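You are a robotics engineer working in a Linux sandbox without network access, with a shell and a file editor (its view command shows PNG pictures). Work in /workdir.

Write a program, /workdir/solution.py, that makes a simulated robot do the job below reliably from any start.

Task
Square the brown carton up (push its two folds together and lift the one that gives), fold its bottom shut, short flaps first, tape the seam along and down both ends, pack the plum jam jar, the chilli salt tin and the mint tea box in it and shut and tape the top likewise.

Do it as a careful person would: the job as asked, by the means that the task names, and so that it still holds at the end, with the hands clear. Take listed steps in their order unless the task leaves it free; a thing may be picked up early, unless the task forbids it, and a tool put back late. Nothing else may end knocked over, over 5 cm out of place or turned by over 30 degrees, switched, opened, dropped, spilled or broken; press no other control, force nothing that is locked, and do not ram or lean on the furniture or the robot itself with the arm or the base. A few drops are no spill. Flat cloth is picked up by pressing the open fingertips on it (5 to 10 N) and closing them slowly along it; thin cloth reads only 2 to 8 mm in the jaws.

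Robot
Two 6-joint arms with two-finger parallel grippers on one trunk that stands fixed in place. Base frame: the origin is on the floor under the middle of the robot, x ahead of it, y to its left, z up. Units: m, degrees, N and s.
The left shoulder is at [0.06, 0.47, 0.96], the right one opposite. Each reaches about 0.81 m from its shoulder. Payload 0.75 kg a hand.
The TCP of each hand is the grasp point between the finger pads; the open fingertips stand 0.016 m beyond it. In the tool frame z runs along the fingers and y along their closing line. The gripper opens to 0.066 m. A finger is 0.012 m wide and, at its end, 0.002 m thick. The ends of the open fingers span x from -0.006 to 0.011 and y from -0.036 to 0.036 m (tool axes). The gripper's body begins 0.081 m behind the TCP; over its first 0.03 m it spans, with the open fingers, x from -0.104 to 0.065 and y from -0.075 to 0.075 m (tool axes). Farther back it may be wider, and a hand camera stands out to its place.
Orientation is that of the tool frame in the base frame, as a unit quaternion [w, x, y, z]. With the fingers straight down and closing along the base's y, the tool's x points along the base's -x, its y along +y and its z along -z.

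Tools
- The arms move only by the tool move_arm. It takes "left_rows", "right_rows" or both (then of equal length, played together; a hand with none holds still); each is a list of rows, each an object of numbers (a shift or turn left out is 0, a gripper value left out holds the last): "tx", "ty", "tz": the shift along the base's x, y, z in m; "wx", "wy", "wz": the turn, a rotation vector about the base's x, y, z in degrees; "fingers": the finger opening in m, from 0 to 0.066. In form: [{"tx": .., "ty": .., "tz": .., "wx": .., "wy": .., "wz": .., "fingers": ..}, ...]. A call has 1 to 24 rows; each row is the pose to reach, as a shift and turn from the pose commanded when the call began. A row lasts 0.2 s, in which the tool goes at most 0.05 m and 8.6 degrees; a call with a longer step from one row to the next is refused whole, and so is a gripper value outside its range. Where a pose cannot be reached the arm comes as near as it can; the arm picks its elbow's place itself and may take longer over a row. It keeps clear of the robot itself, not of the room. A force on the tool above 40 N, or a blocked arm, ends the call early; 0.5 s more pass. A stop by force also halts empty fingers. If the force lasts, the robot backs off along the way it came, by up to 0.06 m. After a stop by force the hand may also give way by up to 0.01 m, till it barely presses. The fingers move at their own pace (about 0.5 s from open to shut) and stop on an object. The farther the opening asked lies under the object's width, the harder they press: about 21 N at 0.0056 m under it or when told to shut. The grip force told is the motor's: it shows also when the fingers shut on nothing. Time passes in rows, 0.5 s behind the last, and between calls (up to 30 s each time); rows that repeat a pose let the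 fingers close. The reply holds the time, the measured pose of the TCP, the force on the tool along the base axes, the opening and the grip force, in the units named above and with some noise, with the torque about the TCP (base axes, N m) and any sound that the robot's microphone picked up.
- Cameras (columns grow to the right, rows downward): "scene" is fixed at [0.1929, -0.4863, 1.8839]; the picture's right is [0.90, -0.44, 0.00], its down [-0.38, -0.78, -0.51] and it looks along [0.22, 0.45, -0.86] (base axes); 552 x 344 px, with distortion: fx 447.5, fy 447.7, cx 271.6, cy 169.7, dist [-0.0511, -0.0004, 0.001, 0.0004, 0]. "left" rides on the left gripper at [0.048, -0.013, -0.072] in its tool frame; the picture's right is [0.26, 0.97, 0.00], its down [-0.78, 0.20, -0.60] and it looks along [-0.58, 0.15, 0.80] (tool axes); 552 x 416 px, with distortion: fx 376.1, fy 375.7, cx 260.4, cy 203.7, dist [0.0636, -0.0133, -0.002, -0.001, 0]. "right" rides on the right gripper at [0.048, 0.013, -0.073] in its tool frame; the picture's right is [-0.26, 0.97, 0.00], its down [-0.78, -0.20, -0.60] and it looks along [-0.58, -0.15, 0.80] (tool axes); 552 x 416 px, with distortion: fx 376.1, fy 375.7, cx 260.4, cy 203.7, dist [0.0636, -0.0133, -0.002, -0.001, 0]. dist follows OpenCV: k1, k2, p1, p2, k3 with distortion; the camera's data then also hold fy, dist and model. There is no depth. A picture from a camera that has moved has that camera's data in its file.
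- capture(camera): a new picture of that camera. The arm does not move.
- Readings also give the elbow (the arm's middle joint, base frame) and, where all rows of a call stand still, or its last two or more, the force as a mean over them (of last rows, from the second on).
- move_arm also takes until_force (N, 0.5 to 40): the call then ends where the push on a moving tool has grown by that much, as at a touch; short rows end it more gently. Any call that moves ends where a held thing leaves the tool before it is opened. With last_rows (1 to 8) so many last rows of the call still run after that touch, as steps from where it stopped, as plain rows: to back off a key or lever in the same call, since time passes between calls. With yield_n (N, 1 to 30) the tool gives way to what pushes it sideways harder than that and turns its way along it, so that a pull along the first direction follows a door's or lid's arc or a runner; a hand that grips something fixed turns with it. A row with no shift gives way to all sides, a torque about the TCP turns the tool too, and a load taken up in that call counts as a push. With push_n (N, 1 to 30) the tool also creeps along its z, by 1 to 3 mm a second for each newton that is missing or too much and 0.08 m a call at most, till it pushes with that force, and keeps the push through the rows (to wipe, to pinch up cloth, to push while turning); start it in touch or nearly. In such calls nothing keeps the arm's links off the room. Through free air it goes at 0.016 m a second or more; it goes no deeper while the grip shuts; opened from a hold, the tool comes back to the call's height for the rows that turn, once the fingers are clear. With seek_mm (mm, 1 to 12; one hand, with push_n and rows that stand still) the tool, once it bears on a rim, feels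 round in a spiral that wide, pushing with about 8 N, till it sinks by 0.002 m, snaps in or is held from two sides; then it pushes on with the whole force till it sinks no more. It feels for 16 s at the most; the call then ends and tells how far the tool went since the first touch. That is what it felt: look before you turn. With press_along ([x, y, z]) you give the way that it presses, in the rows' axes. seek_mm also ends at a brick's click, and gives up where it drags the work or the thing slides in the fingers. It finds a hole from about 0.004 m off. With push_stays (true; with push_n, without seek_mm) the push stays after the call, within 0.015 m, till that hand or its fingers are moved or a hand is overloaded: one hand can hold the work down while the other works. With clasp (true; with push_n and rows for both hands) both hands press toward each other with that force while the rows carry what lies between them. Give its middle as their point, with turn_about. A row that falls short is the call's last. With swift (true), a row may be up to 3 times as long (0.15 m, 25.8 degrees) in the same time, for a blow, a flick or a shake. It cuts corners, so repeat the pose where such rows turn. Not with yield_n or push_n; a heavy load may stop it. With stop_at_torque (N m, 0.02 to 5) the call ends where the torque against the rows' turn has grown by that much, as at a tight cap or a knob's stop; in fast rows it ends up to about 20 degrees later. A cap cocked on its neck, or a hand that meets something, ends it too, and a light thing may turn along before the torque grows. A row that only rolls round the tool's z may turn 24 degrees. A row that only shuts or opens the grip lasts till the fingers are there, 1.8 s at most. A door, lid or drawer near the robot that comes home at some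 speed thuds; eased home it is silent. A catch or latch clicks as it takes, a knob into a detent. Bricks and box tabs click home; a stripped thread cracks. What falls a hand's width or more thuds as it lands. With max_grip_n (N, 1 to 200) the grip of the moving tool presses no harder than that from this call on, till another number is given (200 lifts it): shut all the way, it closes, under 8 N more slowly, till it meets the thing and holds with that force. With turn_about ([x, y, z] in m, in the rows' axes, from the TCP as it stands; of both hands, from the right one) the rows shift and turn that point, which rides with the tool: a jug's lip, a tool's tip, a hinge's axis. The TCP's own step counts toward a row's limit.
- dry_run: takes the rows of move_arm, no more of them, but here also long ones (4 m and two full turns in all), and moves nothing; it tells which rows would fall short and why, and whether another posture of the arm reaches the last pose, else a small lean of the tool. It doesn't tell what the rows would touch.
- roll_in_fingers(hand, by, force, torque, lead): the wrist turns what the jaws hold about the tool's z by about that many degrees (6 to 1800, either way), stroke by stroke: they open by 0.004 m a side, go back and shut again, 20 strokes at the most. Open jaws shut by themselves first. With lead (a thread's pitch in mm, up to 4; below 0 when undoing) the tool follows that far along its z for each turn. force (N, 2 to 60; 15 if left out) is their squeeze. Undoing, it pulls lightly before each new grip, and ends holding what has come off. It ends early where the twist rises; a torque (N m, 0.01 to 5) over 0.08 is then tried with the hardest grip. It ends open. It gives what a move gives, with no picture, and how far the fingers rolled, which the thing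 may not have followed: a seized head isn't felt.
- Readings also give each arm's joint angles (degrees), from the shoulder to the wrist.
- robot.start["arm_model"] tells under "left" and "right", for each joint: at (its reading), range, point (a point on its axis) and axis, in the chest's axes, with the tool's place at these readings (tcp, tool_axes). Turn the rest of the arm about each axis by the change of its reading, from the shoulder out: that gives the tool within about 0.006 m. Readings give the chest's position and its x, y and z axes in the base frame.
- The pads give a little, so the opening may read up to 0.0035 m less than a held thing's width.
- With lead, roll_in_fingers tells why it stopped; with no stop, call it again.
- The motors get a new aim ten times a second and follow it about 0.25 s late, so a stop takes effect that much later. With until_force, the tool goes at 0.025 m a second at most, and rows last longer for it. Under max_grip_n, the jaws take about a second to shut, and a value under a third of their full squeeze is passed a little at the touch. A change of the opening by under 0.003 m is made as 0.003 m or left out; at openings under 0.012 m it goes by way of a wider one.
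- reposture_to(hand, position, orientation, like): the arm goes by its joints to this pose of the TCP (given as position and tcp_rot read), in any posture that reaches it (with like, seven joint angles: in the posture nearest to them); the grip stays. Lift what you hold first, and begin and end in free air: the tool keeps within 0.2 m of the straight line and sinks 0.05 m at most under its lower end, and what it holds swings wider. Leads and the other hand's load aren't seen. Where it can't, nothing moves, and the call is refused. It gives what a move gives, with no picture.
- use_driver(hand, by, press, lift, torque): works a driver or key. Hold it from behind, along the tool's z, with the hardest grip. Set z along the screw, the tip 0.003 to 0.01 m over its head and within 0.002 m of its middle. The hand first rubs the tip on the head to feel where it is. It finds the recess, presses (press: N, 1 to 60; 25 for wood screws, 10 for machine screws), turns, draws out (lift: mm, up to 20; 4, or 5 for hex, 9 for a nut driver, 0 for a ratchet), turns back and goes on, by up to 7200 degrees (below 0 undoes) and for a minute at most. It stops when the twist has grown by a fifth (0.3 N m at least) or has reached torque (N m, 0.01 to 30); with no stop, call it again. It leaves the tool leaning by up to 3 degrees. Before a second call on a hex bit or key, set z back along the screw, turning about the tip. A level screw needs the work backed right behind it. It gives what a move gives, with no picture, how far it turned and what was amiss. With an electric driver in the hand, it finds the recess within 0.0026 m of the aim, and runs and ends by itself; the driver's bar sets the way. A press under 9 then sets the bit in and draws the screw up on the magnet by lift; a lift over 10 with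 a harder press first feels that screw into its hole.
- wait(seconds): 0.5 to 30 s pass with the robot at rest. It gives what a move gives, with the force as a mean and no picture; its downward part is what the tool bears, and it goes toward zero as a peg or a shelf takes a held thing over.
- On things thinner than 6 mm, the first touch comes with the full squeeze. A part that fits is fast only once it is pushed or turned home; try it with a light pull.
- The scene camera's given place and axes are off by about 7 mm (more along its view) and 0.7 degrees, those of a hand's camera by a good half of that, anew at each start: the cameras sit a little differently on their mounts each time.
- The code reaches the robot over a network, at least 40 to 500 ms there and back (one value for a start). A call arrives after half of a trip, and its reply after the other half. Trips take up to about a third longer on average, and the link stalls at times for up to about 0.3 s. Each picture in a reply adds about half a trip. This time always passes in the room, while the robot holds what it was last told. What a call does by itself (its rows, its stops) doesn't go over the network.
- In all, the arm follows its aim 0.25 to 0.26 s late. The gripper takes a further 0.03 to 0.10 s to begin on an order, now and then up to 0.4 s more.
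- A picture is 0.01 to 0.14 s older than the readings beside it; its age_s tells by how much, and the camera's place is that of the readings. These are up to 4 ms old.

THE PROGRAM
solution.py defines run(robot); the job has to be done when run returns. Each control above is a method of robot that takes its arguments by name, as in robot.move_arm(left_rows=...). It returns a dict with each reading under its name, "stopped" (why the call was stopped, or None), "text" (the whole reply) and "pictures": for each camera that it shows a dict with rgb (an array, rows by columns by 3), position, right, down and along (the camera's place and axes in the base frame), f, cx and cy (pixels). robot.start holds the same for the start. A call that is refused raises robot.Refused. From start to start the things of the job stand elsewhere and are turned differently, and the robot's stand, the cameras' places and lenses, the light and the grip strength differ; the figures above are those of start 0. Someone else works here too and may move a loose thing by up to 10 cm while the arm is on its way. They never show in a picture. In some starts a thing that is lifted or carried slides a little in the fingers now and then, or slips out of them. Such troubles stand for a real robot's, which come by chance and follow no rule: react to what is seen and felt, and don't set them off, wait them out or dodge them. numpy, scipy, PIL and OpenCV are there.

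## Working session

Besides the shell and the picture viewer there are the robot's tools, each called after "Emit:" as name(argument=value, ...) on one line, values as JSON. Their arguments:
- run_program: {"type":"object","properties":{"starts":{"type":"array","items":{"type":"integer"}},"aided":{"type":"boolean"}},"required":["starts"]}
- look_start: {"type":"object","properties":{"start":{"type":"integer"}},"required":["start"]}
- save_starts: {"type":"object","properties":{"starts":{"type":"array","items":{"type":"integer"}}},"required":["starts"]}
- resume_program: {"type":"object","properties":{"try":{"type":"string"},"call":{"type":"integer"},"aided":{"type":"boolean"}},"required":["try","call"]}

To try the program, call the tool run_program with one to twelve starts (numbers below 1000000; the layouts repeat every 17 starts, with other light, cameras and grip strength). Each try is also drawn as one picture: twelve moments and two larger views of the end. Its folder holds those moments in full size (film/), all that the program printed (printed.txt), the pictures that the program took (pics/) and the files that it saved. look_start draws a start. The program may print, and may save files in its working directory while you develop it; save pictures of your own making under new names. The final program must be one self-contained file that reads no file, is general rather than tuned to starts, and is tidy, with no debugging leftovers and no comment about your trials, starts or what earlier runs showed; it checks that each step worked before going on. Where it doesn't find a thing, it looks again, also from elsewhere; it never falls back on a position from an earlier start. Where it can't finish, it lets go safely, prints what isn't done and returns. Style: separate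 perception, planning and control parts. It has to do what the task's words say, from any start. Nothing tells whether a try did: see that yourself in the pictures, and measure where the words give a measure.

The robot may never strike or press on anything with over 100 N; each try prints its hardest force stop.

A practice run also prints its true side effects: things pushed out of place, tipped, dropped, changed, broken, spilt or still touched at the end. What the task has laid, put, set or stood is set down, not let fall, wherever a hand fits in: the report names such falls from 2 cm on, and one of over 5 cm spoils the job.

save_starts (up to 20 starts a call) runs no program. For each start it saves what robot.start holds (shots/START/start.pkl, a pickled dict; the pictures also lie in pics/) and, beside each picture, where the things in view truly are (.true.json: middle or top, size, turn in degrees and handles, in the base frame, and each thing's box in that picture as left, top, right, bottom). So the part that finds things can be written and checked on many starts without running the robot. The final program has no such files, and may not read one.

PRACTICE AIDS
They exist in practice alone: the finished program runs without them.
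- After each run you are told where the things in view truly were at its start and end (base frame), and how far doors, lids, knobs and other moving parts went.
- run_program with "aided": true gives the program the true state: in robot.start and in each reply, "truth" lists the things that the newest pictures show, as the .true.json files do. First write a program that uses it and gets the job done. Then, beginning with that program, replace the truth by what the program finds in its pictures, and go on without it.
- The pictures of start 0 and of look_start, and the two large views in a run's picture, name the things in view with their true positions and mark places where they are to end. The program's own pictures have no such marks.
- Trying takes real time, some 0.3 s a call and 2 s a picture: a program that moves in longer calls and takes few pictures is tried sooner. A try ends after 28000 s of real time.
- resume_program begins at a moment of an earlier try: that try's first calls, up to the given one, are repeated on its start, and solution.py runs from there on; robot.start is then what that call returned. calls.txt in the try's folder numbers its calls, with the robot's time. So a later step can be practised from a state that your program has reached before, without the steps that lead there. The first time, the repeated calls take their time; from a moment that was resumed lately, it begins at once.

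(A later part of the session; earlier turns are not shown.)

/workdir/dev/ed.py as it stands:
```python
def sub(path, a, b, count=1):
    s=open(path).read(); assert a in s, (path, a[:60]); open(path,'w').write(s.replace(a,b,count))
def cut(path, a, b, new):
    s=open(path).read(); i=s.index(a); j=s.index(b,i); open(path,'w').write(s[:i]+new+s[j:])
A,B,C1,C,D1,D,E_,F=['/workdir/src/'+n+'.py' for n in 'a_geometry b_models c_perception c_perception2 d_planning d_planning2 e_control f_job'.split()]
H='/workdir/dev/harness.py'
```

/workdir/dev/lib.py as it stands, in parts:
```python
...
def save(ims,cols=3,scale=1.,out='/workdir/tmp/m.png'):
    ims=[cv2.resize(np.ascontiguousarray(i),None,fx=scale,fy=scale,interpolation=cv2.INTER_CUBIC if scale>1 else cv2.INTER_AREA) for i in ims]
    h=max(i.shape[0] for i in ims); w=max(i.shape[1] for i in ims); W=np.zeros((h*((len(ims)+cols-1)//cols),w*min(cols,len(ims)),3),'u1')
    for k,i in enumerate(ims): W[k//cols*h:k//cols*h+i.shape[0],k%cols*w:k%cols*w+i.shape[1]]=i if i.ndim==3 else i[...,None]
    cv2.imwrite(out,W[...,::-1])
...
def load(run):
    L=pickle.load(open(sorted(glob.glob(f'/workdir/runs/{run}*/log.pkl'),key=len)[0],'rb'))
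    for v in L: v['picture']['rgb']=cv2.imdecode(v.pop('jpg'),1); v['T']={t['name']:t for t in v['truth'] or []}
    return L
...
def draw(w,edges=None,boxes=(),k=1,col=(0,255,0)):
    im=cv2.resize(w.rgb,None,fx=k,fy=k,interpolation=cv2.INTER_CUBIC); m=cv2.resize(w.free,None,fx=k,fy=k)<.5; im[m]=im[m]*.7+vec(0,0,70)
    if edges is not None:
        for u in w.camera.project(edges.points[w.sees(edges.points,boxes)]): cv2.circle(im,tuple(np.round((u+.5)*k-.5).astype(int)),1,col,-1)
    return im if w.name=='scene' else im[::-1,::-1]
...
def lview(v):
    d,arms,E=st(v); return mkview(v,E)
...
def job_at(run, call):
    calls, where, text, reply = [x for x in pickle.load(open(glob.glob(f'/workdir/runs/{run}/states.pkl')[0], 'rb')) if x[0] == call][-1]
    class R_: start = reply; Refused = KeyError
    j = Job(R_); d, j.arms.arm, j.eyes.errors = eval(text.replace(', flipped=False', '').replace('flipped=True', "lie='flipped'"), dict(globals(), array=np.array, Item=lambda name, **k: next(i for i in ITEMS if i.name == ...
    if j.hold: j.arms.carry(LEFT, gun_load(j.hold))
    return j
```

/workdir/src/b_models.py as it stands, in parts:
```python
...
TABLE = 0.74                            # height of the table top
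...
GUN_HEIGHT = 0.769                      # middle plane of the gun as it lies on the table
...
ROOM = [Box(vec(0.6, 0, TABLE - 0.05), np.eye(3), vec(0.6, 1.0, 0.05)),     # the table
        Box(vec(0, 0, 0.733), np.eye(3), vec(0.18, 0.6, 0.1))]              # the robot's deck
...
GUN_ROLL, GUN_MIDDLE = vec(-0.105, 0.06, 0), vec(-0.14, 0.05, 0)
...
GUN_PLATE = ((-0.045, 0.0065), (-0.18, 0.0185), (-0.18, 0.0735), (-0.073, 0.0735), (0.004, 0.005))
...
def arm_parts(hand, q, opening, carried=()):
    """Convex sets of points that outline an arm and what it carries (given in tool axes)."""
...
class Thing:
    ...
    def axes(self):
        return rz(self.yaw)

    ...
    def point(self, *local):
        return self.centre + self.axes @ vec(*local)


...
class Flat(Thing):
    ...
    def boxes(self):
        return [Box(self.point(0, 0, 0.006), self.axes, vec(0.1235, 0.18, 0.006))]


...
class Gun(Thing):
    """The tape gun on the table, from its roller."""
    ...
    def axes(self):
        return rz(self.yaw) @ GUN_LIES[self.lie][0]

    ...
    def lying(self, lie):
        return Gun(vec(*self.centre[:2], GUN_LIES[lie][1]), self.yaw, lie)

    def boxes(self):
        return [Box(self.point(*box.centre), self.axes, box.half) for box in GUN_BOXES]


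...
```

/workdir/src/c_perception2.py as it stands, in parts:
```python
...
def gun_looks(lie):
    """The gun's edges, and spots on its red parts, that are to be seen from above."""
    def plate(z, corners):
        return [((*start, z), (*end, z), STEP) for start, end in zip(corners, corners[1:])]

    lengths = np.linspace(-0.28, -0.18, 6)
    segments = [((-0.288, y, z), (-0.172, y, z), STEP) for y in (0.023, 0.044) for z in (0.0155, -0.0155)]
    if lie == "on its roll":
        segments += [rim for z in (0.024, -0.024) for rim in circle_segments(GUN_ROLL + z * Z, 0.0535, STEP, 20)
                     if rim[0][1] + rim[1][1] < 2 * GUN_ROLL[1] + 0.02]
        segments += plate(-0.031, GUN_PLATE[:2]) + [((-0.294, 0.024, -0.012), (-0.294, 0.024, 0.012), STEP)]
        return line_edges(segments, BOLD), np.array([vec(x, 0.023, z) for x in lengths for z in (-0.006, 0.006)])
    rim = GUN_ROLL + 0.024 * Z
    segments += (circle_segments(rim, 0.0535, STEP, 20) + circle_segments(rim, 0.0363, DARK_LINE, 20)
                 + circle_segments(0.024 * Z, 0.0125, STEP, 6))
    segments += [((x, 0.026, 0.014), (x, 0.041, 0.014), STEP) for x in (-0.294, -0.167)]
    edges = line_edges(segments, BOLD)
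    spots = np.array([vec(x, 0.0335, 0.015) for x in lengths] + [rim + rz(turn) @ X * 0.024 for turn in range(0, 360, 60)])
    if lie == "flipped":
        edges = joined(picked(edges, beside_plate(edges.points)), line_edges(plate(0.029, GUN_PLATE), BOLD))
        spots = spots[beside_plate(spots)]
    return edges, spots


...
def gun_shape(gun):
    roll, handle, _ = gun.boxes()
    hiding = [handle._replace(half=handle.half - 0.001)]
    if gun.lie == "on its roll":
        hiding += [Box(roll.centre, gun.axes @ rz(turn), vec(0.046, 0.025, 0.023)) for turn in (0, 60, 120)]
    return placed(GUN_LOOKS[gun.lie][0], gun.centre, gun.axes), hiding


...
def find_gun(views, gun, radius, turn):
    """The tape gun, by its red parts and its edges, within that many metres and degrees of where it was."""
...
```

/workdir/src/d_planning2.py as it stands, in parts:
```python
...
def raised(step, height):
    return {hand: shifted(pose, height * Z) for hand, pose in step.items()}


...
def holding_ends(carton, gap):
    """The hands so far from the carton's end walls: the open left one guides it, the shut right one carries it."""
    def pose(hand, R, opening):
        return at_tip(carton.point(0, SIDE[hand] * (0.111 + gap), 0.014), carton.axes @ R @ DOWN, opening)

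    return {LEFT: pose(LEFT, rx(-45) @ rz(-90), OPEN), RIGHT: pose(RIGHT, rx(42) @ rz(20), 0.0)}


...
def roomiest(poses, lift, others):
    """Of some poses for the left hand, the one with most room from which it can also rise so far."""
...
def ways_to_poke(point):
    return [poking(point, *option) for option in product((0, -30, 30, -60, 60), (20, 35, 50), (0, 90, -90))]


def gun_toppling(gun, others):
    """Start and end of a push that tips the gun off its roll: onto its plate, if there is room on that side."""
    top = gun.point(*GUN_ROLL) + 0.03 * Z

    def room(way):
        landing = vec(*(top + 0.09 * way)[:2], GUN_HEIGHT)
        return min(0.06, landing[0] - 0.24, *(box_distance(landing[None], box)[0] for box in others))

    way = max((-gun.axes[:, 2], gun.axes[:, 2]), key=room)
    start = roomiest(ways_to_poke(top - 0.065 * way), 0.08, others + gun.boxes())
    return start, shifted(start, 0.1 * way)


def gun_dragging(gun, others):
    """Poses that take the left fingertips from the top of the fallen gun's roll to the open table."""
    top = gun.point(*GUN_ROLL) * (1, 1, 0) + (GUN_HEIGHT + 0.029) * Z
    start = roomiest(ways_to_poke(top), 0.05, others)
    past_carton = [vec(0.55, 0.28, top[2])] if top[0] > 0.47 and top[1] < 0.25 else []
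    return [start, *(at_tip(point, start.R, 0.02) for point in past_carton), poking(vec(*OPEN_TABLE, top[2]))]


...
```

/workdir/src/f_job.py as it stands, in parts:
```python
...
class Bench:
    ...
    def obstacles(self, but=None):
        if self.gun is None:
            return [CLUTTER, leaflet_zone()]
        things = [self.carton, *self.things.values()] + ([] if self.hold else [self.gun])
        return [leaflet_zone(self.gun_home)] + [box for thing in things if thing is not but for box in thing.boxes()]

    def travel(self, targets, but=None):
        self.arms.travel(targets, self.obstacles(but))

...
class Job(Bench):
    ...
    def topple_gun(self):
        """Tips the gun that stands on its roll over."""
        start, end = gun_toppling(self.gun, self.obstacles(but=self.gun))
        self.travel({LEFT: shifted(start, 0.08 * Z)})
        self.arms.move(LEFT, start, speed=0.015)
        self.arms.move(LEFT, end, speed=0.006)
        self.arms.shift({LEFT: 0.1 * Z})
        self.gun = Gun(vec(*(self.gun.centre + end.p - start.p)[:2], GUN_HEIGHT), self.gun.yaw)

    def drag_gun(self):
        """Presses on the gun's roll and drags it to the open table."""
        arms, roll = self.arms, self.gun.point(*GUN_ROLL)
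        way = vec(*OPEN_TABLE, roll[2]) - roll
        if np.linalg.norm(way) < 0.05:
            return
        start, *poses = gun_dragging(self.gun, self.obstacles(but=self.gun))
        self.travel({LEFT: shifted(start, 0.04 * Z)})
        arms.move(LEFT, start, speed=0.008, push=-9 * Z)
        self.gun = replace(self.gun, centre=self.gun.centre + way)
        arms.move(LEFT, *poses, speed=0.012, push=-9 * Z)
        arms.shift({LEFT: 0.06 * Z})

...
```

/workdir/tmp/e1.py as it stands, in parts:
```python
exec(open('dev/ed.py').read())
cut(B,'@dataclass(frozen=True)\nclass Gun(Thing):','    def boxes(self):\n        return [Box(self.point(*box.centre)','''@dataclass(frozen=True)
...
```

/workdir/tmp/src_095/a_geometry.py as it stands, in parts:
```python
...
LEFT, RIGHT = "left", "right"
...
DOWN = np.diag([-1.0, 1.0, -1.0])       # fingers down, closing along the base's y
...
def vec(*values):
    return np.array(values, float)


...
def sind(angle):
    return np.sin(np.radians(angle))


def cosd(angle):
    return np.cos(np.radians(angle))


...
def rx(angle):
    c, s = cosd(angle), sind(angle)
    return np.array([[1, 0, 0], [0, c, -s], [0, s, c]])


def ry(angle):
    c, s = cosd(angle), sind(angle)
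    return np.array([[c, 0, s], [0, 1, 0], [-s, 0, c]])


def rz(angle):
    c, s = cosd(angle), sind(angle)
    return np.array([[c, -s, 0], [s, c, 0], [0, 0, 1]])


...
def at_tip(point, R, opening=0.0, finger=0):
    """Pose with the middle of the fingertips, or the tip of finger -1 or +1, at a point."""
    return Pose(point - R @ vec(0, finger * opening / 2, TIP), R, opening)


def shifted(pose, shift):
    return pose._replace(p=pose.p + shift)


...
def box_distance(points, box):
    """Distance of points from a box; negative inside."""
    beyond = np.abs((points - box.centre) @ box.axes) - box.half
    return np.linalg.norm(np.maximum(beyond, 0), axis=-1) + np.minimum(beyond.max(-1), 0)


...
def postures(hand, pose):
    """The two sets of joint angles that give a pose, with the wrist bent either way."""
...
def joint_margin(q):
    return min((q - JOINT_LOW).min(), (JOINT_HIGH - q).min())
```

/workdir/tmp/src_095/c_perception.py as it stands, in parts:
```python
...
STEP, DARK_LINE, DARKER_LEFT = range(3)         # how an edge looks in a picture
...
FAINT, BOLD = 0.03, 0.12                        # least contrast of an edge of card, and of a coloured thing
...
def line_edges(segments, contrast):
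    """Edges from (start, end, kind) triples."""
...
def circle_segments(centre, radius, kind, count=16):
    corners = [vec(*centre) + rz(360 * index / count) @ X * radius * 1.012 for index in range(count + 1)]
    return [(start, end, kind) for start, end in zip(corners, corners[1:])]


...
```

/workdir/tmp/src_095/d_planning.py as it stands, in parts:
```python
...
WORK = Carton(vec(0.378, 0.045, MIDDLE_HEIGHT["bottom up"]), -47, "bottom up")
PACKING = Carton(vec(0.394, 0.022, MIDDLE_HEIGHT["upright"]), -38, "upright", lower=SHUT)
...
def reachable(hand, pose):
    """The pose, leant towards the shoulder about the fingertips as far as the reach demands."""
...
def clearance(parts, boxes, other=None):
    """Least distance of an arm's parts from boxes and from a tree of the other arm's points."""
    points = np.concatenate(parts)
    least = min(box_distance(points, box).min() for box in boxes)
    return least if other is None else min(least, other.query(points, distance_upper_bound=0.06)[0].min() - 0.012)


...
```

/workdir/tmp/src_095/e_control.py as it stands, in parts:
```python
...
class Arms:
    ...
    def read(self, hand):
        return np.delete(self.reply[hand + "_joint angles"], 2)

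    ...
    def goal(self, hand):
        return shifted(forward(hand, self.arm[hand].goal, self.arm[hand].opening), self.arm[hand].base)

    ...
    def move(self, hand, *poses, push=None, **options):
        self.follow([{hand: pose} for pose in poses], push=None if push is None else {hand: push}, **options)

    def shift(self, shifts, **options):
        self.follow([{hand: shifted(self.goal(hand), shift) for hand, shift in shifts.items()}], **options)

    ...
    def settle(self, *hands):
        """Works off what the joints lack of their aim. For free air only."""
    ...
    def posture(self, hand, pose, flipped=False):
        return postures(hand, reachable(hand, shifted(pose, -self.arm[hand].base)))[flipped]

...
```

Emit:
resume_program(try="095_start283", call=350, aided=true)

```text
start 283: the program ran to its end; ended at 1520 s after 413 calls; force stops 0; side effects: none; picture: runs/096_start283/film.png
truly, at the start (base frame, m): brown carton middle [0.471, 0.203, 0.742], turned -92.0 degrees; plum jam jar middle [0.646, -0.296, 0.775], turned 81.0 degrees; brown carton inside top [0.429, 0.205, 0.818], turned -92.0 degrees; chilli salt tin middle [0.557, -0.282, 0.77], turned 81.0 degrees; mint tea box middle [0.468, -0.268, 0.777], turned 81.0 degrees; brown carton back bottom flap middle [0.38, 0.056, 0.751], turned to 0.0 degrees (shut 90.0, open 0.0); brown carton front bottom flap middle [0.385, 0.206, 0.742], turned to 0.0 degrees (shut 90.0, open 0.0); brown carton left bottom flap middle [0.39, 0.236, 0.748], turned to 0.0 degrees (shut 90.0, open 0.0); brown carton back wall middle [0.466, 0.053, 0.751], turned to 178.0 degrees (shut 90.0, open 0.0); brown carton left wall middle [0.472, 0.233, 0.748], turned to 2.0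 degrees (shut 90.0, open 0.0); brown carton back top flap middle [0.553, 0.05, 0.751], turned to 0.0 degrees (shut 90.0, open 0.0); brown carton front top flap middle [0.558, 0.2, 0.742], turned to 0.0 degrees (shut 90.0, open 0.0); brown carton left top flap middle [0.555, 0.23, 0.748], turned to 0.0 degrees (shut 90.0, open 0.0); tea towel middle [0.534, -0.501, 0.752], its own corners [[0.391, -0.362, 0.741], [0.41, -0.605, 0.741], [0.662, -0.628, 0.741], [0.659, -0.395, 0.741]], 48% lying open
truly, at the end (base frame, m): brown carton middle [0.463, -0.041, 0.79], turned -129.0 degrees; tea towel middle [0.534, -0.501, 0.752], its own corners [[0.391, -0.362, 0.741], [0.41, -0.605, 0.741], [0.662, -0.628, 0.741], [0.659, -0.395, 0.741]], 48% lying open
truly, parts that move: brown carton back bottom flap turns from 90 (shut) to 0 (open) degrees: 0 at the start, 0 to 90.3 on the way, 90 at the end; brown carton front bottom flap turns from 90 (shut) to 0 (open) degrees: 0 at the start, 0 to 90.4 on the way, 90 at the end; brown carton left bottom flap turns from 90 (shut) to 0 (open) degrees: 0 at the start, -0.6 to 155.6 on the way, 89.7 at the end; brown carton back wall turns from 90 (shut) to 0 (open) degrees: 178 at the start, 45 to 178 on the way, 92.6 at the end; brown carton left wall turns from 90 (shut) to 0 (open) degrees: 2 at the start, 2 to 135 on the way, 87.4 at the end; brown carton back top flap turns from 90 (shut) to 0 (open) degrees: 0 at the start, -46 to 90.3 on the way, 90.3 at the end; brown carton front top flap turns from 90 (shut) to 0 (open) degrees: 0 at the start, -47 to 90.3 on the way, 90.3 at the end; brown carton left top flap turns from 90 (shut) to 0 (open) degrees: 0 at the start, -54.3 to 109.9 on the way, 90 at the end
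Trouble in recover: the tape gun still stands on its roll.
Trouble in recover: the tape gun still stands on its roll.
Trouble in recover: the left hand cannot get at the fallen tape gun.
Trouble in recover: the tape gun still stands on its roll.
Trouble in displacing: no free way for the left and the right arm.
Trouble in displacing: no free way for the left and the right arm.
Trouble in displacing: no free way for the left and the right arm.
Trouble in displacing: no free way for the left and the right arm.
Trouble in displacing: no free way for the left and the right arm.
Trouble in displacing: no free way for the left and the right arm.
Trouble in displacing: no free way for the left and the right arm.
Trouble in displacing: no free way for the left and the right arm.
Trouble in shutting and taping its top: a move was cut short: stopped in row 2 (left hand): the held thing left the tool; the commanded pose is now the measured one.
```

```bash
cd /workdir; grep -E "tape gun pics|topple|drag|relay|VARIANT|TROUBLE|centre_carton (follow|settle)|find_bare" runs/096_start283/dev.txt | grep -v "^>" | cut -c1-210 | head -70
```

```text
  = tape gun pics 0.. shares [0.17, 0.61, 0.61, 0.2, 0.64, 0.64] cpu 15.2 found [467 411 887] 11.8 on its roll true [448 404 885] 11.0 on its roll BAD
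  = tape gun pics 4.. shares [0.66, 0.65, 0.65] cpu 8.2 found [450 407 887] 11.6 on its roll true [448 404 885] 11.0 on its roll 
   361 topple_gun travel n21 L lack[-1 2 3] F[1 -0 2] w20  | [390 48 864] -47.0 bot 2 [93 ? 90 ?] 
   362 topple_gun travel n5 L lack[1 3 3] F[1 -0 1] w20  | [390 48 864] -47.0 bot 2 [93 ? 90 90] 
   363 topple_gun move n6 L lack[1 -1 1] F[1 0 2] w20  | [390 48 864] -47.0 bot 2 [93 ? 90 ?] 
   364 topple_gun move n17 L lack[0 -2 2] F[-2 2 2] w20  | [390 48 864] -47.3 bot 2 [93 93 90 90] 
   365 topple_gun shift n3 L lack[0 0 -0] F[-2 0 -2] w20   
  = tape gun pics 6.. shares [0.17, 0.59, 0.68] cpu 8.4 found [460 327 887] 1.7 on its roll true [457 327 885] 2.0 on its roll 
  = tape gun pics 8.. shares [0.61, 0.61, 0.62] cpu 9.0 found [459 327 887] 1.7 on its roll true [457 327 885] 2.0 on its roll 
TROUBLE recover_gun the tape gun still stands on its roll
  = tape gun pics 10.. shares [0.63, 0.63, 0.68] cpu 4.8 found [443 332 887] 5.5 on its roll true [457 327 885] 2.0 on its roll BAD
  = tape gun pics 12.. shares [0.59, 0.58, 0.61] cpu 8.1 found [459 328 887] 1.9 on its roll true [457 327 885] 2.0 on its roll 
   380 topple_gun travel n21 L lack[-0 0 1] F[0 -0 2] w20  | [390 48 864] -47.0 bot 2 [93 93 90 90] 
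   381 topple_gun travel n4 L lack[-2 0 1] F[2 0 2] w20  | [390 48 864] -47.3 bot 2 [93 93 90 90] 
   382 topple_gun move n6 L lack[-2 -2 3] F[0 1 2] w20   
   383 topple_gun move n17 L lack[-0 -2 2] F[-2 1 2] w20   
   384 topple_gun shift n3 L lack[-2 1 1] F[0 1 -1] w20   
  = tape gun pics 14.. shares [0.2, 0.52, 0.52] cpu 8.3 found [499 243 887] -7.4 on its roll true [455 244 885] -9.0 on its roll BAD
  = tape gun pics 16.. shares [0.51, 0.56, 0.56] cpu 9.7 found [497 242 887] -7.6 on its roll true [455 244 885] -9.0 on its roll BAD
TROUBLE recover_gun the tape gun still stands on its roll
  = tape gun pics 18.. shares [0.53, 0.71, 0.7, 0.56, 0.53, 0.54] cpu 15.6 found [497 242 887] -7.6 on its roll true [455 244 885] -9.0 on its roll BAD
  = tape gun pics 22.. shares [0.52, 0.54, 0.52] cpu 9.9 found [498 242 887] -7.7 on its roll true [455 244 885] -9.0 on its roll BAD
TROUBLE topple_gun the left hand cannot get at the fallen tape gun
  = tape gun pics 24.. shares [0.53, 0.68, 0.7, 0.54, 0.54, 0.54] cpu 15.4 found [505 241 887] -7.7 on its roll true [455 244 885] -9.0 on its roll BAD
  = tape gun pics 28.. shares [0.46, 0.51, 0.53] cpu 10.6 found [479 244 887] -7.6 on its roll true [455 244 885] -9.0 on its roll BAD
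  = tape gun pics 30.. shares [0.55, 0.51, 0.63] cpu 10.3 found [452 246 887] -9.0 on its roll true [455 244 885] -9.0 on its roll 
   420 topple_gun travel n13 L lack[-1 -0 1] F[0 -1 1] w20   
   421 topple_gun move n6 L lack[0 1 0] F[1 -1 1] w20   
   422 topple_gun move n17 L lack[-0 3 -3] F[1 -2 -0] w19   
   423 topple_gun shift n3 L lack[-2 0 -1] F[-1 -1 -3] w20   
  = tape gun pics 32.. shares [0.16, 0.53, 0.52] cpu 8.3 found [464 332 887] -4.5 on its roll true [465 330 886] -5.0 on its roll 
  = tape gun pics 34.. shares [0.57, 0.57, 0.54] cpu 8.9 found [464 333 887] -4.5 on its roll true [465 330 886] -5.0 on its roll 
TROUBLE recover_gun the tape gun still stands on its roll
   441 centre_carton follow n2 L lack[1 -0 -1] F[7 -4 -1] w66 R lack[1 -1 0] F[-1 -3 1] w0   
   442 centre_carton follow n3 L lack[2 2 -1] F[10 1 -1] w66 R lack[1 -1 1] F[-6 -8 1] w0  | [386 51 864] -44.8 bot 2 [93 93 90 90] 
   443 centre_carton follow n1 L lack[2 2 -0] F[4 4 -2] w66 R lack[-0 2 3] F[-4 -3 -3] w0  | [386 49 866] -44.6 bot 2 [93 93 90 90] 
   444 centre_carton follow n4 L lack[1 2 0] F[11 1 -1] w66 R lack[2 -1 1] F[-2 -0 -2] w0  | [396 41 868] -40.8 bot 2 [93 93 90 90] 
   445 centre_carton follow n4 L lack[2 2 2] F[9 3 -1] w66 R lack[2 -0 1] F[-3 -2 -2] w0  | [409 29 868] -37.0 bot 2 [93 93 90 90] 
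   446 centre_carton follow n4 L lack[0 0 2] F[7 4 -2] w66 R lack[-0 -1 1] F[-2 -3 -2] w0  | [423 19 868] -32.9 bot 2 [93 93 90 90] 
   447 centre_carton follow n4 L lack[0 0 1] F[5 4 -2] w66 R lack[1 -2 0] F[-6 -6 1] w0  | [434 8 868] -29.2 bot 2 [93 93 90 90] 
   448 centre_carton follow n1 L lack[-1 1 -3] F[3 5 2] w66 R lack[0 -1 1] F[-2 -4 1] w0  | [436 8 864] -29.1 bot 3 [93 93 90 90] 
   449 centre_carton follow n3 L lack[-0 1 -1] F[-6 3 -1] w66 R lack[0 -2 0] F[2 3 -1] w0  | [435 6 864] -29.8 bot 3 [93 93 90 90] 
   450 centre_carton follow n2 L lack[-1 1 -2] F[-3 1 -1] w66 R lack[-1 -2 0] F[2 3 -2] w0   
VARIANT away True [434 6 864] -29.7 bot 4 [90 90 90 90]
   458 centre_carton follow n2 L lack[-1 1 -1] F[1 -1 1] w66 R lack[-0 1 1] F[-2 -1 0] w0   
   459 centre_carton settle n1 R lack[-1 0 -0] F[0 0 -1] w0   
   460 centre_carton settle n1 L lack[-0 -0 2] F[6 -2 -2] w66   
   461 centre_carton settle n1 L lack[1 -1 -0] F[3 -2 -1] w66   
   462 centre_carton follow n3 L lack[1 1 -1] F[9 4 -2] w66 R lack[2 -0 0] F[-6 -8 2] w0  | [430 8 864] -26.9 bot 2 [93 93 90 90] 
   463 centre_carton follow n1 L lack[2 0 0] F[2 5 -2] w66 R lack[1 -1 3] F[-3 -6 -3] w0  | [430 7 867] -27.3 bot 2 [93 93 90 90] 
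   464 centre_carton follow n4 L lack[0 1 -2] F[-3 8 -0] w66 R lack[-1 -0 0] F[-1 -3 -2] w0  | [418 16 868] -31.0 bot 3 [93 93 90 90] 
   465 centre_carton follow n4 L lack[1 2 -1] F[-3 6 -0] w66 R lack[1 -1 -1] F[-3 -5 -1] w0  | [402 27 868] -35.3 bot 3 [93 93 90 90] 
   466 centre_carton follow n4 L lack[0 0 -1] F[-0 6 -0] w66 R lack[-1 -1 -1] F[-4 -7 1] w0  | [390 38 868] -39.5 bot 3 [93 93 90 90] 
   467 centre_carton follow n4 L lack[1 -1 -1] F[-2 7 -0] w66 R lack[-2 -1 -2] F[-5 -7 1] w0  | [378 48 869] -44.1 bot 3 [93 93 90 90] 
   468 centre_carton follow n1 L lack[-0 -1 -2] F[6 3 1] w66 R lack[-1 -3 -3] F[-4 -4 2] w0  | [377 50 865] -44.0 bot 3 [93 93 90 90] 
   469 centre_carton follow n3 L lack[2 -1 -1] F[-6 2 0] w66 R lack[0 -2 -4] F[1 3 -2] w0  | [377 47 864] -44.6 bot 3 [93 93 90 90] 
   470 centre_carton follow n2 L lack[2 -0 -1] F[-6 3 -0] w66 R lack[-1 -2 -2] F[1 3 -1] w0   
VARIANT back True [376 48 864] -44.5 bot 4 [90 90 89 90]
  = find_bare {'near end': 0, 'far end': 0, 'near half': 0, 'far half': 0}
TROUBLE centre_carton no free way for the left and the right arm
  = tape gun pics 73.. shares [0.61, 0.65, 0.68] cpu 5.1 found [444 337 887] -1.7 on its roll true [460 328 885] -6.0 on its roll BAD
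  = tape gun pics 75.. shares [0.57, 0.58, 0.58] cpu 8.5 found [454 332 887] -4.8 on its roll true [460 328 885] -6.0 on its roll 
   542 topple_gun travel n19 L lack[1 -0 2] F[0 1 1] w20   
   543 topple_gun move n6 L lack[1 0 1] F[1 -1 2] w20   
   544 topple_gun move n17 L lack[1 -1 2] F[-2 1 2] w20  | [394 12 790] -38.0 upr -3 [-25 ? -20 -22] 
   545 topple_gun shift n3 L lack[-1 -0 1] F[-1 -1 -2] w20   
  = tape gun pics 77.. shares [0.16, 0.82, 0.83] cpu 8.4 found [422 143 769] -29.3 true [421 143 769] -29.0 
  = tape gun pics 79.. shares [0.85] cpu 0.3 found [422 143 769] -29.1 true [421 143 769] -29.0 
   552 drag_gun travel n11 L lack[-4 -0 2] F[1 0 1] w20  | [394 12 790] -38.2 upr -3 [-25 ? -20 -22] 
   553 drag_gun move n5 L lack[1 -1 -3] F[-6 4 23] w20   
```

```bash
cd /workdir; python - <<'EOF'
exec(open('dev/ed.py').read())
sub(C,'''        segments += plate(-0.031, GUN_PLATE[:2]) + [((-0.294, 0.024, -0.012), (-0.294, 0.024, 0.012), STEP)]
''','''        segments += plate(-0.031, GUN_PLATE[:2]) + [((x, 0.024, -0.013), (x, 0.024, 0.013), STEP) for x in (-0.294, -0.166)]
        segments += circle_segments(0.024 * Z, 0.0125, STEP, 6) + [((0.012, 0.004, -0.022), (0.012, 0.004, 0.022), STEP)]
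''')
EOF
cat > tmp/g1.py <<'EOF'
exec(open('dev/lib.py').read())
ims=[]
for run,idx in (('096_start283',[(0,),(2,3),(14,15),(16,17),(22,23),(28,29),(73,74)]),('089_start266',[(80,),(81,82)]),('090_start273',[(84,),(85,86)])):
    L=load(run)
    for ii in idx:
        g=next(L[i]['T']['red tape gun'] for i in range(ii[0],ii[0]+5) if 'red tape gun' in L[i]['T'])
        views=[lview(L[i]) for i in ii]; t=time.time()
        f,s=find_gun(views,Gun(vec(*g['centre'])+vec(.05,-.06,0),0).lying('on its roll'),0.3,180)
        print(run,ii,[L[i]['camera'] for i in ii],round(s,2),((f.middle-g['centre'])@rz(g['yaw'])*1000).round(),round(f.yaw-g['yaw']))
        if ii in((16,17),(2,3),(85,86)):
            e,b=gun_shape(f); ims+=[cv2.resize(draw(w,e,b),(552,416)) for w in views]
save(ims[:6],2,.9)
EOF
OMP_NUM_THREADS=1 python tmp/g1.py; grep -E "VARIANT|TROUBLE|find_bare|drag_gun|relay_gun|tape gun pics" runs/096_start283/dev.txt | grep -v "^>" | cut -c1-180 | tail -32 | head -32
```

```text
096_start283 (0,) ['scene'] 0.51 [-10.  -2.   3.] 5
096_start283 (2, 3) ['left', 'scene'] 0.6 [1. 1. 3.] 1
096_start283 (14, 15) ['scene', 'left'] 0.47 [9. 3. 3.] 2
096_start283 (16, 17) ['scene', 'left'] 0.49 [-4.  1.  3.] 1
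096_start283 (22, 23) ['scene', 'left'] 0.5 [-4.  1.  3.] 1
096_start283 (28, 29) ['scene', 'left'] 0.49 [-4.  2.  3.] 1
096_start283 (73, 74) ['scene', 'scene'] 0.57 [-20.  -2.   3.] 5
089_start266 (80,) ['scene'] 0.54 [ 4.  4. -1.] 0
089_start266 (81, 82) ['scene', 'left'] 0.53 [ 5.  4. -1.] 0
090_start273 (84,) ['scene'] 0.74 [-4.  4. -1.] -1
090_start273 (85, 86) ['left', 'scene'] 0.64 [-3.  3. -1.] -1
  = tape gun pics 34.. shares [0.57, 0.57, 0.54] cpu 8.9 found [464 333 887] -4.5 on its roll true [465 330 886] -5.0 on its roll 
TROUBLE recover_gun the tape gun still stands on its roll
VARIANT away True [434 6 864] -29.7 bot 4 [90 90 90 90]
VARIANT back True [376 48 864] -44.5 bot 4 [90 90 89 90]
  = find_bare {'near end': 0, 'far end': 0, 'near half': 0, 'far half': 0}
TROUBLE centre_carton no free way for the left and the right arm
  = tape gun pics 73.. shares [0.61, 0.65, 0.68] cpu 5.1 found [444 337 887] -1.7 on its roll true [460 328 885] -6.0 on its roll BAD
  = tape gun pics 75.. shares [0.57, 0.58, 0.58] cpu 8.5 found [454 332 887] -4.8 on its roll true [460 328 885] -6.0 on its roll 
  = tape gun pics 77.. shares [0.16, 0.82, 0.83] cpu 8.4 found [422 143 769] -29.3 true [421 143 769] -29.0 
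  = tape gun pics 79.. shares [0.85] cpu 0.3 found [422 143 769] -29.1 true [421 143 769] -29.0 
   552 drag_gun travel n11 L lack[-4 -0 2] F[1 0 1] w20  | [394 12 790] -38.2 upr -3 [-25 ? -20 -22] 
   553 drag_gun move n5 L lack[1 -1 -3] F[-6 4 23] w20   
   554 drag_gun move n20 L lack[-2 8 -2] F[-3 -3 15] w21  | [394 12 790] -38.0 upr -3 [-25 -22 -20 ?] 
   555 drag_gun shift n4 L lack[-0 -2 1] F[1 -1 -2] w20   
  = tape gun pics 81.. shares [0.69, 0.87, 0.87] cpu 9.2 found [577 401 769] 5.3 true [576 403 769] 6.0 
  = tape gun pics 83.. shares [0.89] cpu 0.2 found [577 401 769] 5.5 true [576 403 769] 6.0 
TROUBLE centre_carton no free way for the left and the right arm
TROUBLE centre_carton no free way for the left and the right arm
TROUBLE centre_carton no free way for the left and the right arm
VARIANT away False [396 18 790] -39.6 upr -2 [-27 -21 -19 -24]
VARIANT back True [396 18 790] -39.6 upr -2 [-27 -21 -19 -24]
TROUBLE centre_carton no free way for the left and the right arm
TROUBLE centre_carton no free way for the left and the right arm
TROUBLE centre_carton no free way for the left and the right arm
TROUBLE centre_carton no free way for the left and the right arm
VARIANT away False [392 13 790] -38.6 upr -2 [-27 -19 -19 -24]
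VARIANT back True [392 13 790] -38.6 upr -2 [-27 -19 -19 -24]
  = tape gun pics 117.. shares [0.88] cpu 0.3 found [577 402 769] 5.3 true [576 403 769] 6.0 
TROUBLE put_gun a move was cut short: stopped in row 2 (left hand): the held thing left the tool; the commanded pose is now the measured one
  = tape gun pics 121.. shares [0.01, 0.86, 0.85] cpu 4.7 found [707 368 769] 6.5 true [707 368 769] 6.0 
  = tape gun pics 123.. shares [0.91] cpu 0.2 found [707 367 769] 5.9 true [707 368 769] 6.0 
  = find_bare {'near end': 0, 'far end': 0, 'near half': 0, 'far half': 0}
```

View /workdir/tmp/m.png

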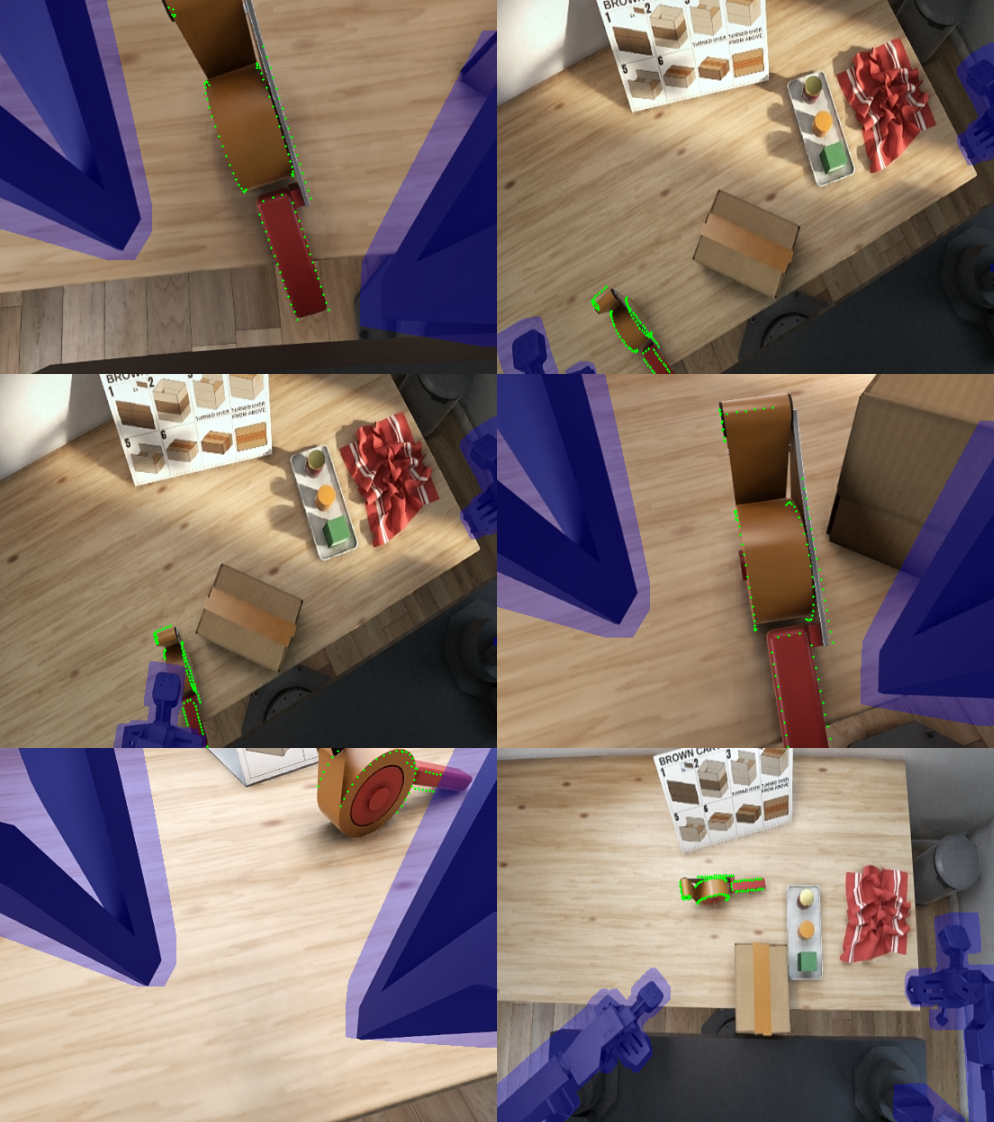

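```bash
cd /workdir; python - <<'EOF'
exec(open('dev/ed.py').read())
cut(C,'''        segments += [rim for z in (0.024, -0.024)''','''        return line_edges(segments, BOLD), np.array([vec(x, 0.023''','''        segments += circle_segments(GUN_ROLL + 0.024 * Z, 0.0535, STEP, 20) + plate(-0.029, GUN_PLATE[:2])
        segments += [((x, 0.024, -0.013), (x, 0.024, 0.013), STEP) for x in (-0.294, -0.166)]
        segments += [((x, 0.004, z), (0.012, 0.004, 0.024), STEP) for x, z in ((0.012, -0.024), (-0.05, 0.024))]
''')
cut(D,'def gun_toppling(gun, others):','def gun_dragging','''def gun_toppling(gun, others):
    """Poses in which the left fingertips, pressing on the roll, tip the gun over: onto its plate, if there is room."""
    foot = gun.point(*GUN_ROLL) * (1, 1, 0) + TABLE * Z

    def room(way):
        landing = foot + 0.09 * way + 0.03 * Z
        return min(0.06, landing[0] - 0.24, *(box_distance(landing[None], box)[0] for box in others))

    way = max((-gun.axes[:, 2], gun.axes[:, 2]), key=room)
    arc = [foot + (0.024 - 0.014 * cosd(turn) + 0.107 * sind(turn)) * way + (0.107 * cosd(turn) + 0.014 * sind(turn)) * Z
           for turn in (0, 15, 30, 45)]
    start = roomiest(ways_to_poke(arc[0]), 0.08, others)
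    return [shifted(start, point - arc[0]) for point in arc]


''')
cut(F,'''        start, end = gun_toppling''','    def drag_gun','''        arms, (start, *poses) = self.arms, gun_toppling(self.gun, self.obstacles(but=self.gun))
        self.travel({LEFT: shifted(start, 0.06 * Z)})
        arms.move(LEFT, shifted(start, 0.02 * Z))
        arms.settle(LEFT)
        arms.move(LEFT, start, speed=0.008, push=-7 * Z)
        self.gun = Gun(vec(*(self.gun.centre + poses[-1].p - start.p)[:2], GUN_HEIGHT), self.gun.yaw)
        arms.move(LEFT, *poses, speed=0.006, push=-7 * Z)
        arms.shift({LEFT: 0.1 * Z})

''')
EOF
OMP_NUM_THREADS=1 python tmp/g1.py; grep -n "displace/.*centre_carton\|^> .*centre_carton" runs/096_start283/dev.txt | head -8
cat > tmp/g2.py <<'EOF'
exec(open('dev/lib.py').read())
for dx,dy,t in ((0,0,0),(.06,-.04,15),(.04,.06,-15),(-.04,.05,12),(-.05,-.05,0)):
  for up in ((-27,-21,-19,-24),(0,0,0,0)):
    m=replace(PACKING,centre=PACKING.centre+vec(dx,dy,0),yaw=PACKING.yaw+t,upper=up,play=(8,)*4); print(dx,dy,t,up[0],end=': ')
    for gap,h_ in ((0,0),(.035,.03),(.035,0),(.045,0),(.045,.02),(.055,0),(.055,.03)):
        out=[]
        for h,p in raised(holding_ends(m,gap),h_).items():
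            try: q=postures(h,reachable(h,p))[0]; out.append('%.0f/%.0f'%(joint_margin(q),1000*clearance(arm_parts(h,q,p.opening),ROOM+m.boxes())))
            except Trouble as e: out.append('X'+h[0])
        print(*out,end=' | ')
    print()
EOF
python tmp/g2.py; grep -n "^def plan_travel" -A48 src/d_planning.py
```

```text
096_start283 (0,) ['scene'] 0.6 [-10.  -2.   3.] 5
096_start283 (2, 3) ['left', 'scene'] 0.64 [2. 1. 3.] 1
096_start283 (14, 15) ['scene', 'left'] 0.46 [8. 2. 3.] 1
096_start283 (16, 17) ['scene', 'left'] 0.57 [-22.   2.   3.] 0
096_start283 (22, 23) ['scene', 'left'] 0.57 [9. 1. 3.] 0
096_start283 (28, 29) ['scene', 'left'] 0.56 [27.  0.  3.] 1
096_start283 (73, 74) ['scene', 'scene'] 0.71 [-7. -1.  3.] 4
089_start266 (80,) ['scene'] 0.64 [16.  1. -1.] -2
089_start266 (81, 82) ['scene', 'left'] 0.56 [ 5.  2. -1.] -2
090_start273 (84,) ['scene'] 0.67 [-3.  3. -1.] 0
090_start273 (85, 86) ['left', 'scene'] 0.77 [-4.  2. -1.] -2
83:> 435 t=918 centre_carton pic 39
99:> 453 t=945 centre_carton pic 45
126:> 483 t=978 turn_over/centre_carton pic 60
151:> 512 t=1036 spread_flaps/centre_carton pic 66
169:> 533 t=1081 centre_carton pic 73
198:> 561 t=1163 centre_carton pic 85
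203:> 564 t=1170 centre_carton pic 85
208:> 567 t=1175 centre_carton pic 85
0 0 0 -27: 15/0 20/0 | 16/28 24/25 | 13/35 14/21 | 13/45 12/15 | 15/41 21/27 | 12/55 12/11 | 15/46 26/32 | 
0 0 0 0: 15/0 20/0 | 16/35 24/35 | 13/35 14/21 | 13/45 12/15 | 15/45 21/27 | 12/55 12/11 | 15/55 26/32 | 
0.06 -0.04 15 -27: 15/0 44/0 | 18/28 52/25 | 15/35 48/27 | 15/45 49/34 | 17/41 50/38 | 15/55 48/41 | 18/46 49/44 | 
0.06 -0.04 15 0: 15/0 44/0 | 18/35 52/35 | 15/35 48/35 | 15/45 49/45 | 17/45 50/45 | 15/55 48/55 | 18/55 49/55 | 
0.04 0.06 -15 -27: 1/-1 8/0 | 4/17 8/25 | 2/26 -4/23 | 2/31 -7/16 | 4/29 1/28 | 2/36 -10/10 | 5/32 2/33 | 
0.04 0.06 -15 0: 1/-1 8/0 | 4/30 8/35 | 2/30 -4/23 | 2/39 -7/16 | 4/39 1/28 | 2/49 -10/10 | 5/49 2/33 | 
-0.04 0.05 12 -27: 34/0 18/0 | 37/28 29/25 | 33/35 9/20 | 33/45 7/16 | 36/41 16/26 | 33/55 6/12 | 36/46 20/33 | 
-0.04 0.05 12 0: 34/0 18/0 | 37/35 29/35 | 33/35 9/20 | 33/45 7/16 | 36/45 16/26 | 33/55 6/12 | 36/55 20/33 | 
-0.05 -0.05 0 -27: 19/0 15/0 | 21/28 26/18 | 18/35 13/0 | 18/45 13/-4 | 20/41 20/8 | 18/55 13/-7 | 21/46 25/18 | 
-0.05 -0.05 0 0: 19/0 15/0 | 21/35 26/18 | 18/35 13/0 | 18/45 13/-4 | 20/45 20/8 | 18/55 13/-7 | 21/55 25/18 | 
112:def plan_travel(bodies, ends, boxes):
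113-    """Lists of rows that take the arms to their ends: together where they keep apart, else one after the other."""
114-    def apart(row):
115-        left, right = (body_points(hand, bodies[hand]._replace(q=row[hand][0])) for hand in SIDE)
116-        return cKDTree(left).query(right, distance_upper_bound=0.025)[0].min() > 0.025
117-
118-    for order in permutations(ends):
119-        now, routes = dict(bodies), {}
120-        for hand in order:
121-            other = RIGHT if hand == LEFT else LEFT
122-            route = find_route(hand, now[hand], ends[hand], boxes, cKDTree(body_points(other, now[other])))
123-            if route is None:
124-                break
125-            routes[hand] = [(q, now[hand].opening) for q in route]
126-            now[hand] = now[hand]._replace(q=ends[hand])
127-        else:
128-            rows = [{hand: route[min(index, len(route) - 1)] for hand, route in routes.items()}
129-                    for index in range(max(map(len, routes.values())))]
130-            if len(routes) == 1 or all(map(apart, rows)):
131-                return [rows]
132-            return [[{hand: row} for row in route] for hand, route in routes.items()]
133-    raise OutOfReach(f"no free way for the {' and the '.join(ends)} arm")
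134-
135-
136-def looking(hand, target, R, distance):
137-    """Pose whose camera sees a point between the open fingers."""
138-    side = SIDE[hand]
139-    return Pose(target - R @ (vec(0.048, -0.013 * side, -0.072) + distance * unit((-0.62, 0.13 * side, 0.78))), R, OPEN)
140-
141-
142-def calibration_postures(hand, flat, count=7):
143-    """Postures as unlike each other as can be from which a hand's camera sees the flat carton, in a short round."""
144-    options = []
145-    for sway, pitch, roll, distance in product(range(-45, 46, 15), range(-50, 21, 14), range(-120, 121, 30),
146-                                               (0.27, 0.35)):
147-        R = rz(heading(flat.centre - shoulder(hand))) @ rx(sway) @ ry(pitch) @ rz(roll) @ DOWN
148-        pose = looking(hand, flat.point(0, 0.015, 0), R, distance)
149-        if pose.p[2] - flat.centre[2] < 0.7 * distance - 0.045:
150-            continue
151-        if np.linalg.norm(pose.p - HAND * R[:, 2] - shoulder(hand)) < REACH - 0.01:
152-            q = postures(hand, pose)[0]
153-            if (abs(q[3]) < 75 and 25 < q[4] < 112 and abs(q[5]) < 100
154-                    and clearance(arm_parts(hand, q, OPEN), ROOM + [leaflet_zone()]) > 0.04):
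155-                options.append(q)
156-    if len(options) < count:
157-        raise Trouble(f"the {hand} hand cannot get a good view of the carton")
158-    options = np.array(options)
159-    scaled = options / vec(25, 25, 35, 45, 30, 70)
160-    chosen = [np.linalg.norm(scaled - scaled.mean(0), axis=1).argmax()]
```

```bash
cd /workdir; grep -n "^def find_route" -A44 src/d_planning.py; cat > tmp/g3.py <<'EOF'
exec(open('dev/lib.py').read())
j=job_at('096_start283',564); m=j.carton; print(m)
for h,p in raised(holding_ends(m,.035),.03).items():
    q=j.arms.posture(h,p); print(h,j.arms.arm[h].goal.round(),q.round(),[round(1000*clearance(arm_parts(h,q,p.opening),[b])) for b in ROOM+j.obstacles()])
    try: j.arms.play=lambda *a,**k:None; j.travel({h:p}); print('ok')
    except Trouble as e: print(e)
EOF
python tmp/g3.py
```

```text
78:def find_route(hand, body, end, boxes, other):
79-    """Joint angles that lead an arm to an end, clear of the boxes and of the other arm; None if there are none."""
80-    @cache
81-    def room(*q):
82-        return clearance([body_points(hand, body._replace(q=q))], boxes, other)
83-
84-    def ways_out(q):
85-        pose, ways = forward(hand, q), [[q]]
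86-        for shift in (0.05 * Z, 0.11 * Z, 0.18 * Z, vec(-0.045, 0, 0.09), -0.07 * pose.R[:, 2]):
87-            try:
88-                rows = sample_motion({hand: q}, [{hand: shifted(pose, shift)}], 0.03, 7)
89-                ways.append([q] + [row[hand][0] for row in rows])
90-            except OutOfReach:
91-                pass
92-        ways += [way + joint_line(hand, way[-1], way[-1] - vec(0, lift, 0, 0, 0, 0))
93-                 for way in (ways[0], ways[-1]) for lift in (15, 32)]
94-        need = min(0.015, room(*q) - 0.003)
95-        return [way for way in ways if all(room(*angles) >= need for angles in way[1:])], need
96-
97-    if joint_margin(end) < 0 or room(*end) < -0.006:
98-        return None
99-    (outs, need_out), (ins, need_in) = ways_out(body.q), ways_out(end)
100-    options = [(out, joint_line(hand, out[-1], back[-1]), back) for out in outs for back in ins]
101-    options += [(out, joint_line(hand, out[-1], ASIDE) + joint_line(hand, ASIDE, back[-1]), back)
102-                for out in outs for back in ins]
103-    options.sort(key=lambda option: sum(map(len, option)))
104-    for wanted, (out, middle, back) in product((0.02, 0.011), options):
105-        growth = 0.004 * np.arange(len(middle))
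106-        needs = np.minimum(wanted, np.minimum(need_out + growth, need_in + growth[::-1]))
107-        if all(room(*q) >= need for q, need in zip(middle, needs)):
108-            return out[1:] + middle + back[-2::-1]
109-    return None
110-
111-
112-def plan_travel(bodies, ends, boxes):
113-    """Lists of rows that take the arms to their ends: together where they keep apart, else one after the other."""
114-    def apart(row):
115-        left, right = (body_points(hand, bodies[hand]._replace(q=row[hand][0])) for hand in SIDE)
116-        return cKDTree(left).query(right, distance_upper_bound=0.025)[0].min() > 0.025
117-
118-    for order in permutations(ends):
119-        now, routes = dict(bodies), {}
120-        for hand in order:
121-            other = RIGHT if hand == LEFT else LEFT
122-            route = find_route(hand, now[hand], ends[hand], boxes, cKDTree(body_points(other, now[other])))
Carton(centre=array([0.396, 0.018, 0.79 ]), yaw=np.float64(-39.595338630465335), attitude='upright', shear=np.float64(-1.7559789687082912), upper=(np.float64(-26.72451857748513), np.float64(-21.153887613321086), np.float64(-19.444440673763452), np.float64(-24.05288742054203)), lower=(90, 90, 90, 90), play=array([8, 8, 8, 8]), taped=False)
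left [  0. -20. 112.   0.  88.   0.] [  23.   57.   50.   43.   89. -114.] [88, 99, 70, 35, 249, 57, 54, 28, 249, 60, 58, 91, 196, 99, 96, 391, 364, 352, 174, 204, 153]
ok
right [  0. -20. 112.   0.  88.   0.] [  60.   14.  131. -132.    9. -150.] [91, 35, 315, 250, 36, 77, 83, 250, 27, 80, 86, 197, 93, 98, 101, 294, 222, 151, 508, 489, 527]
no free way for the right arm
```

```bash
cd /workdir; cat > tmp/g2.py <<'EOF'
exec(open('dev/lib.py').read())
R_=[]
for pitch,sw,roll in product((42,48,54),(-45,-30,-15,0,15,30,45),(0,15,-15,180)):
    R=ry(sw)@rx(90-pitch)@rz(roll)@DOWN; sc=[];cl=[];q5=[]
    for c in (WORK,replace(PACKING,upper=(-25,)*4)):
      for dx,dy,t in ((0,0,0),(.06,-.04,15),(.04,.06,-10),(-.04,.05,12),(-.04,-.04,0),(.05,0,0)):
        m=replace(c,centre=c.centre+vec(dx,dy,0),yaw=c.yaw+t)
        for gap,h in ((0,0),(.035,.03)):
            p=at_tip(m.point(0,-.111-gap,.014+h),m.axes@R,0.)
            try: q=postures(RIGHT,reachable(RIGHT,p))[0]; sc.append(joint_margin(q)); q5.append(abs(q[4])); cl.append(clearance(arm_parts(RIGHT,q,0)[2:],ROOM+m.boxes()))
            except Trouble: sc.append(-99)
    R_.append((min(min(sc),min(q5),1000*min(cl)+15),pitch,sw,roll,round(min(sc)),round(min(q5)),round(1000*min(cl))))
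for r in sorted(R_)[::-1][:8]: print(r[1:])
EOF
python tmp/g2.py
```

```text
(54, 45, 0, 28, 16, 0)
(54, 45, -15, 28, 16, 0)
(48, 45, 15, 27, 14, 2)
(48, 45, 0, 27, 14, -1)
(48, 45, -15, 27, 14, -1)
(54, 45, 15, 28, 16, -1)
(54, 30, 15, 35, 10, -2)
(54, 30, 0, 35, 10, 1)
```

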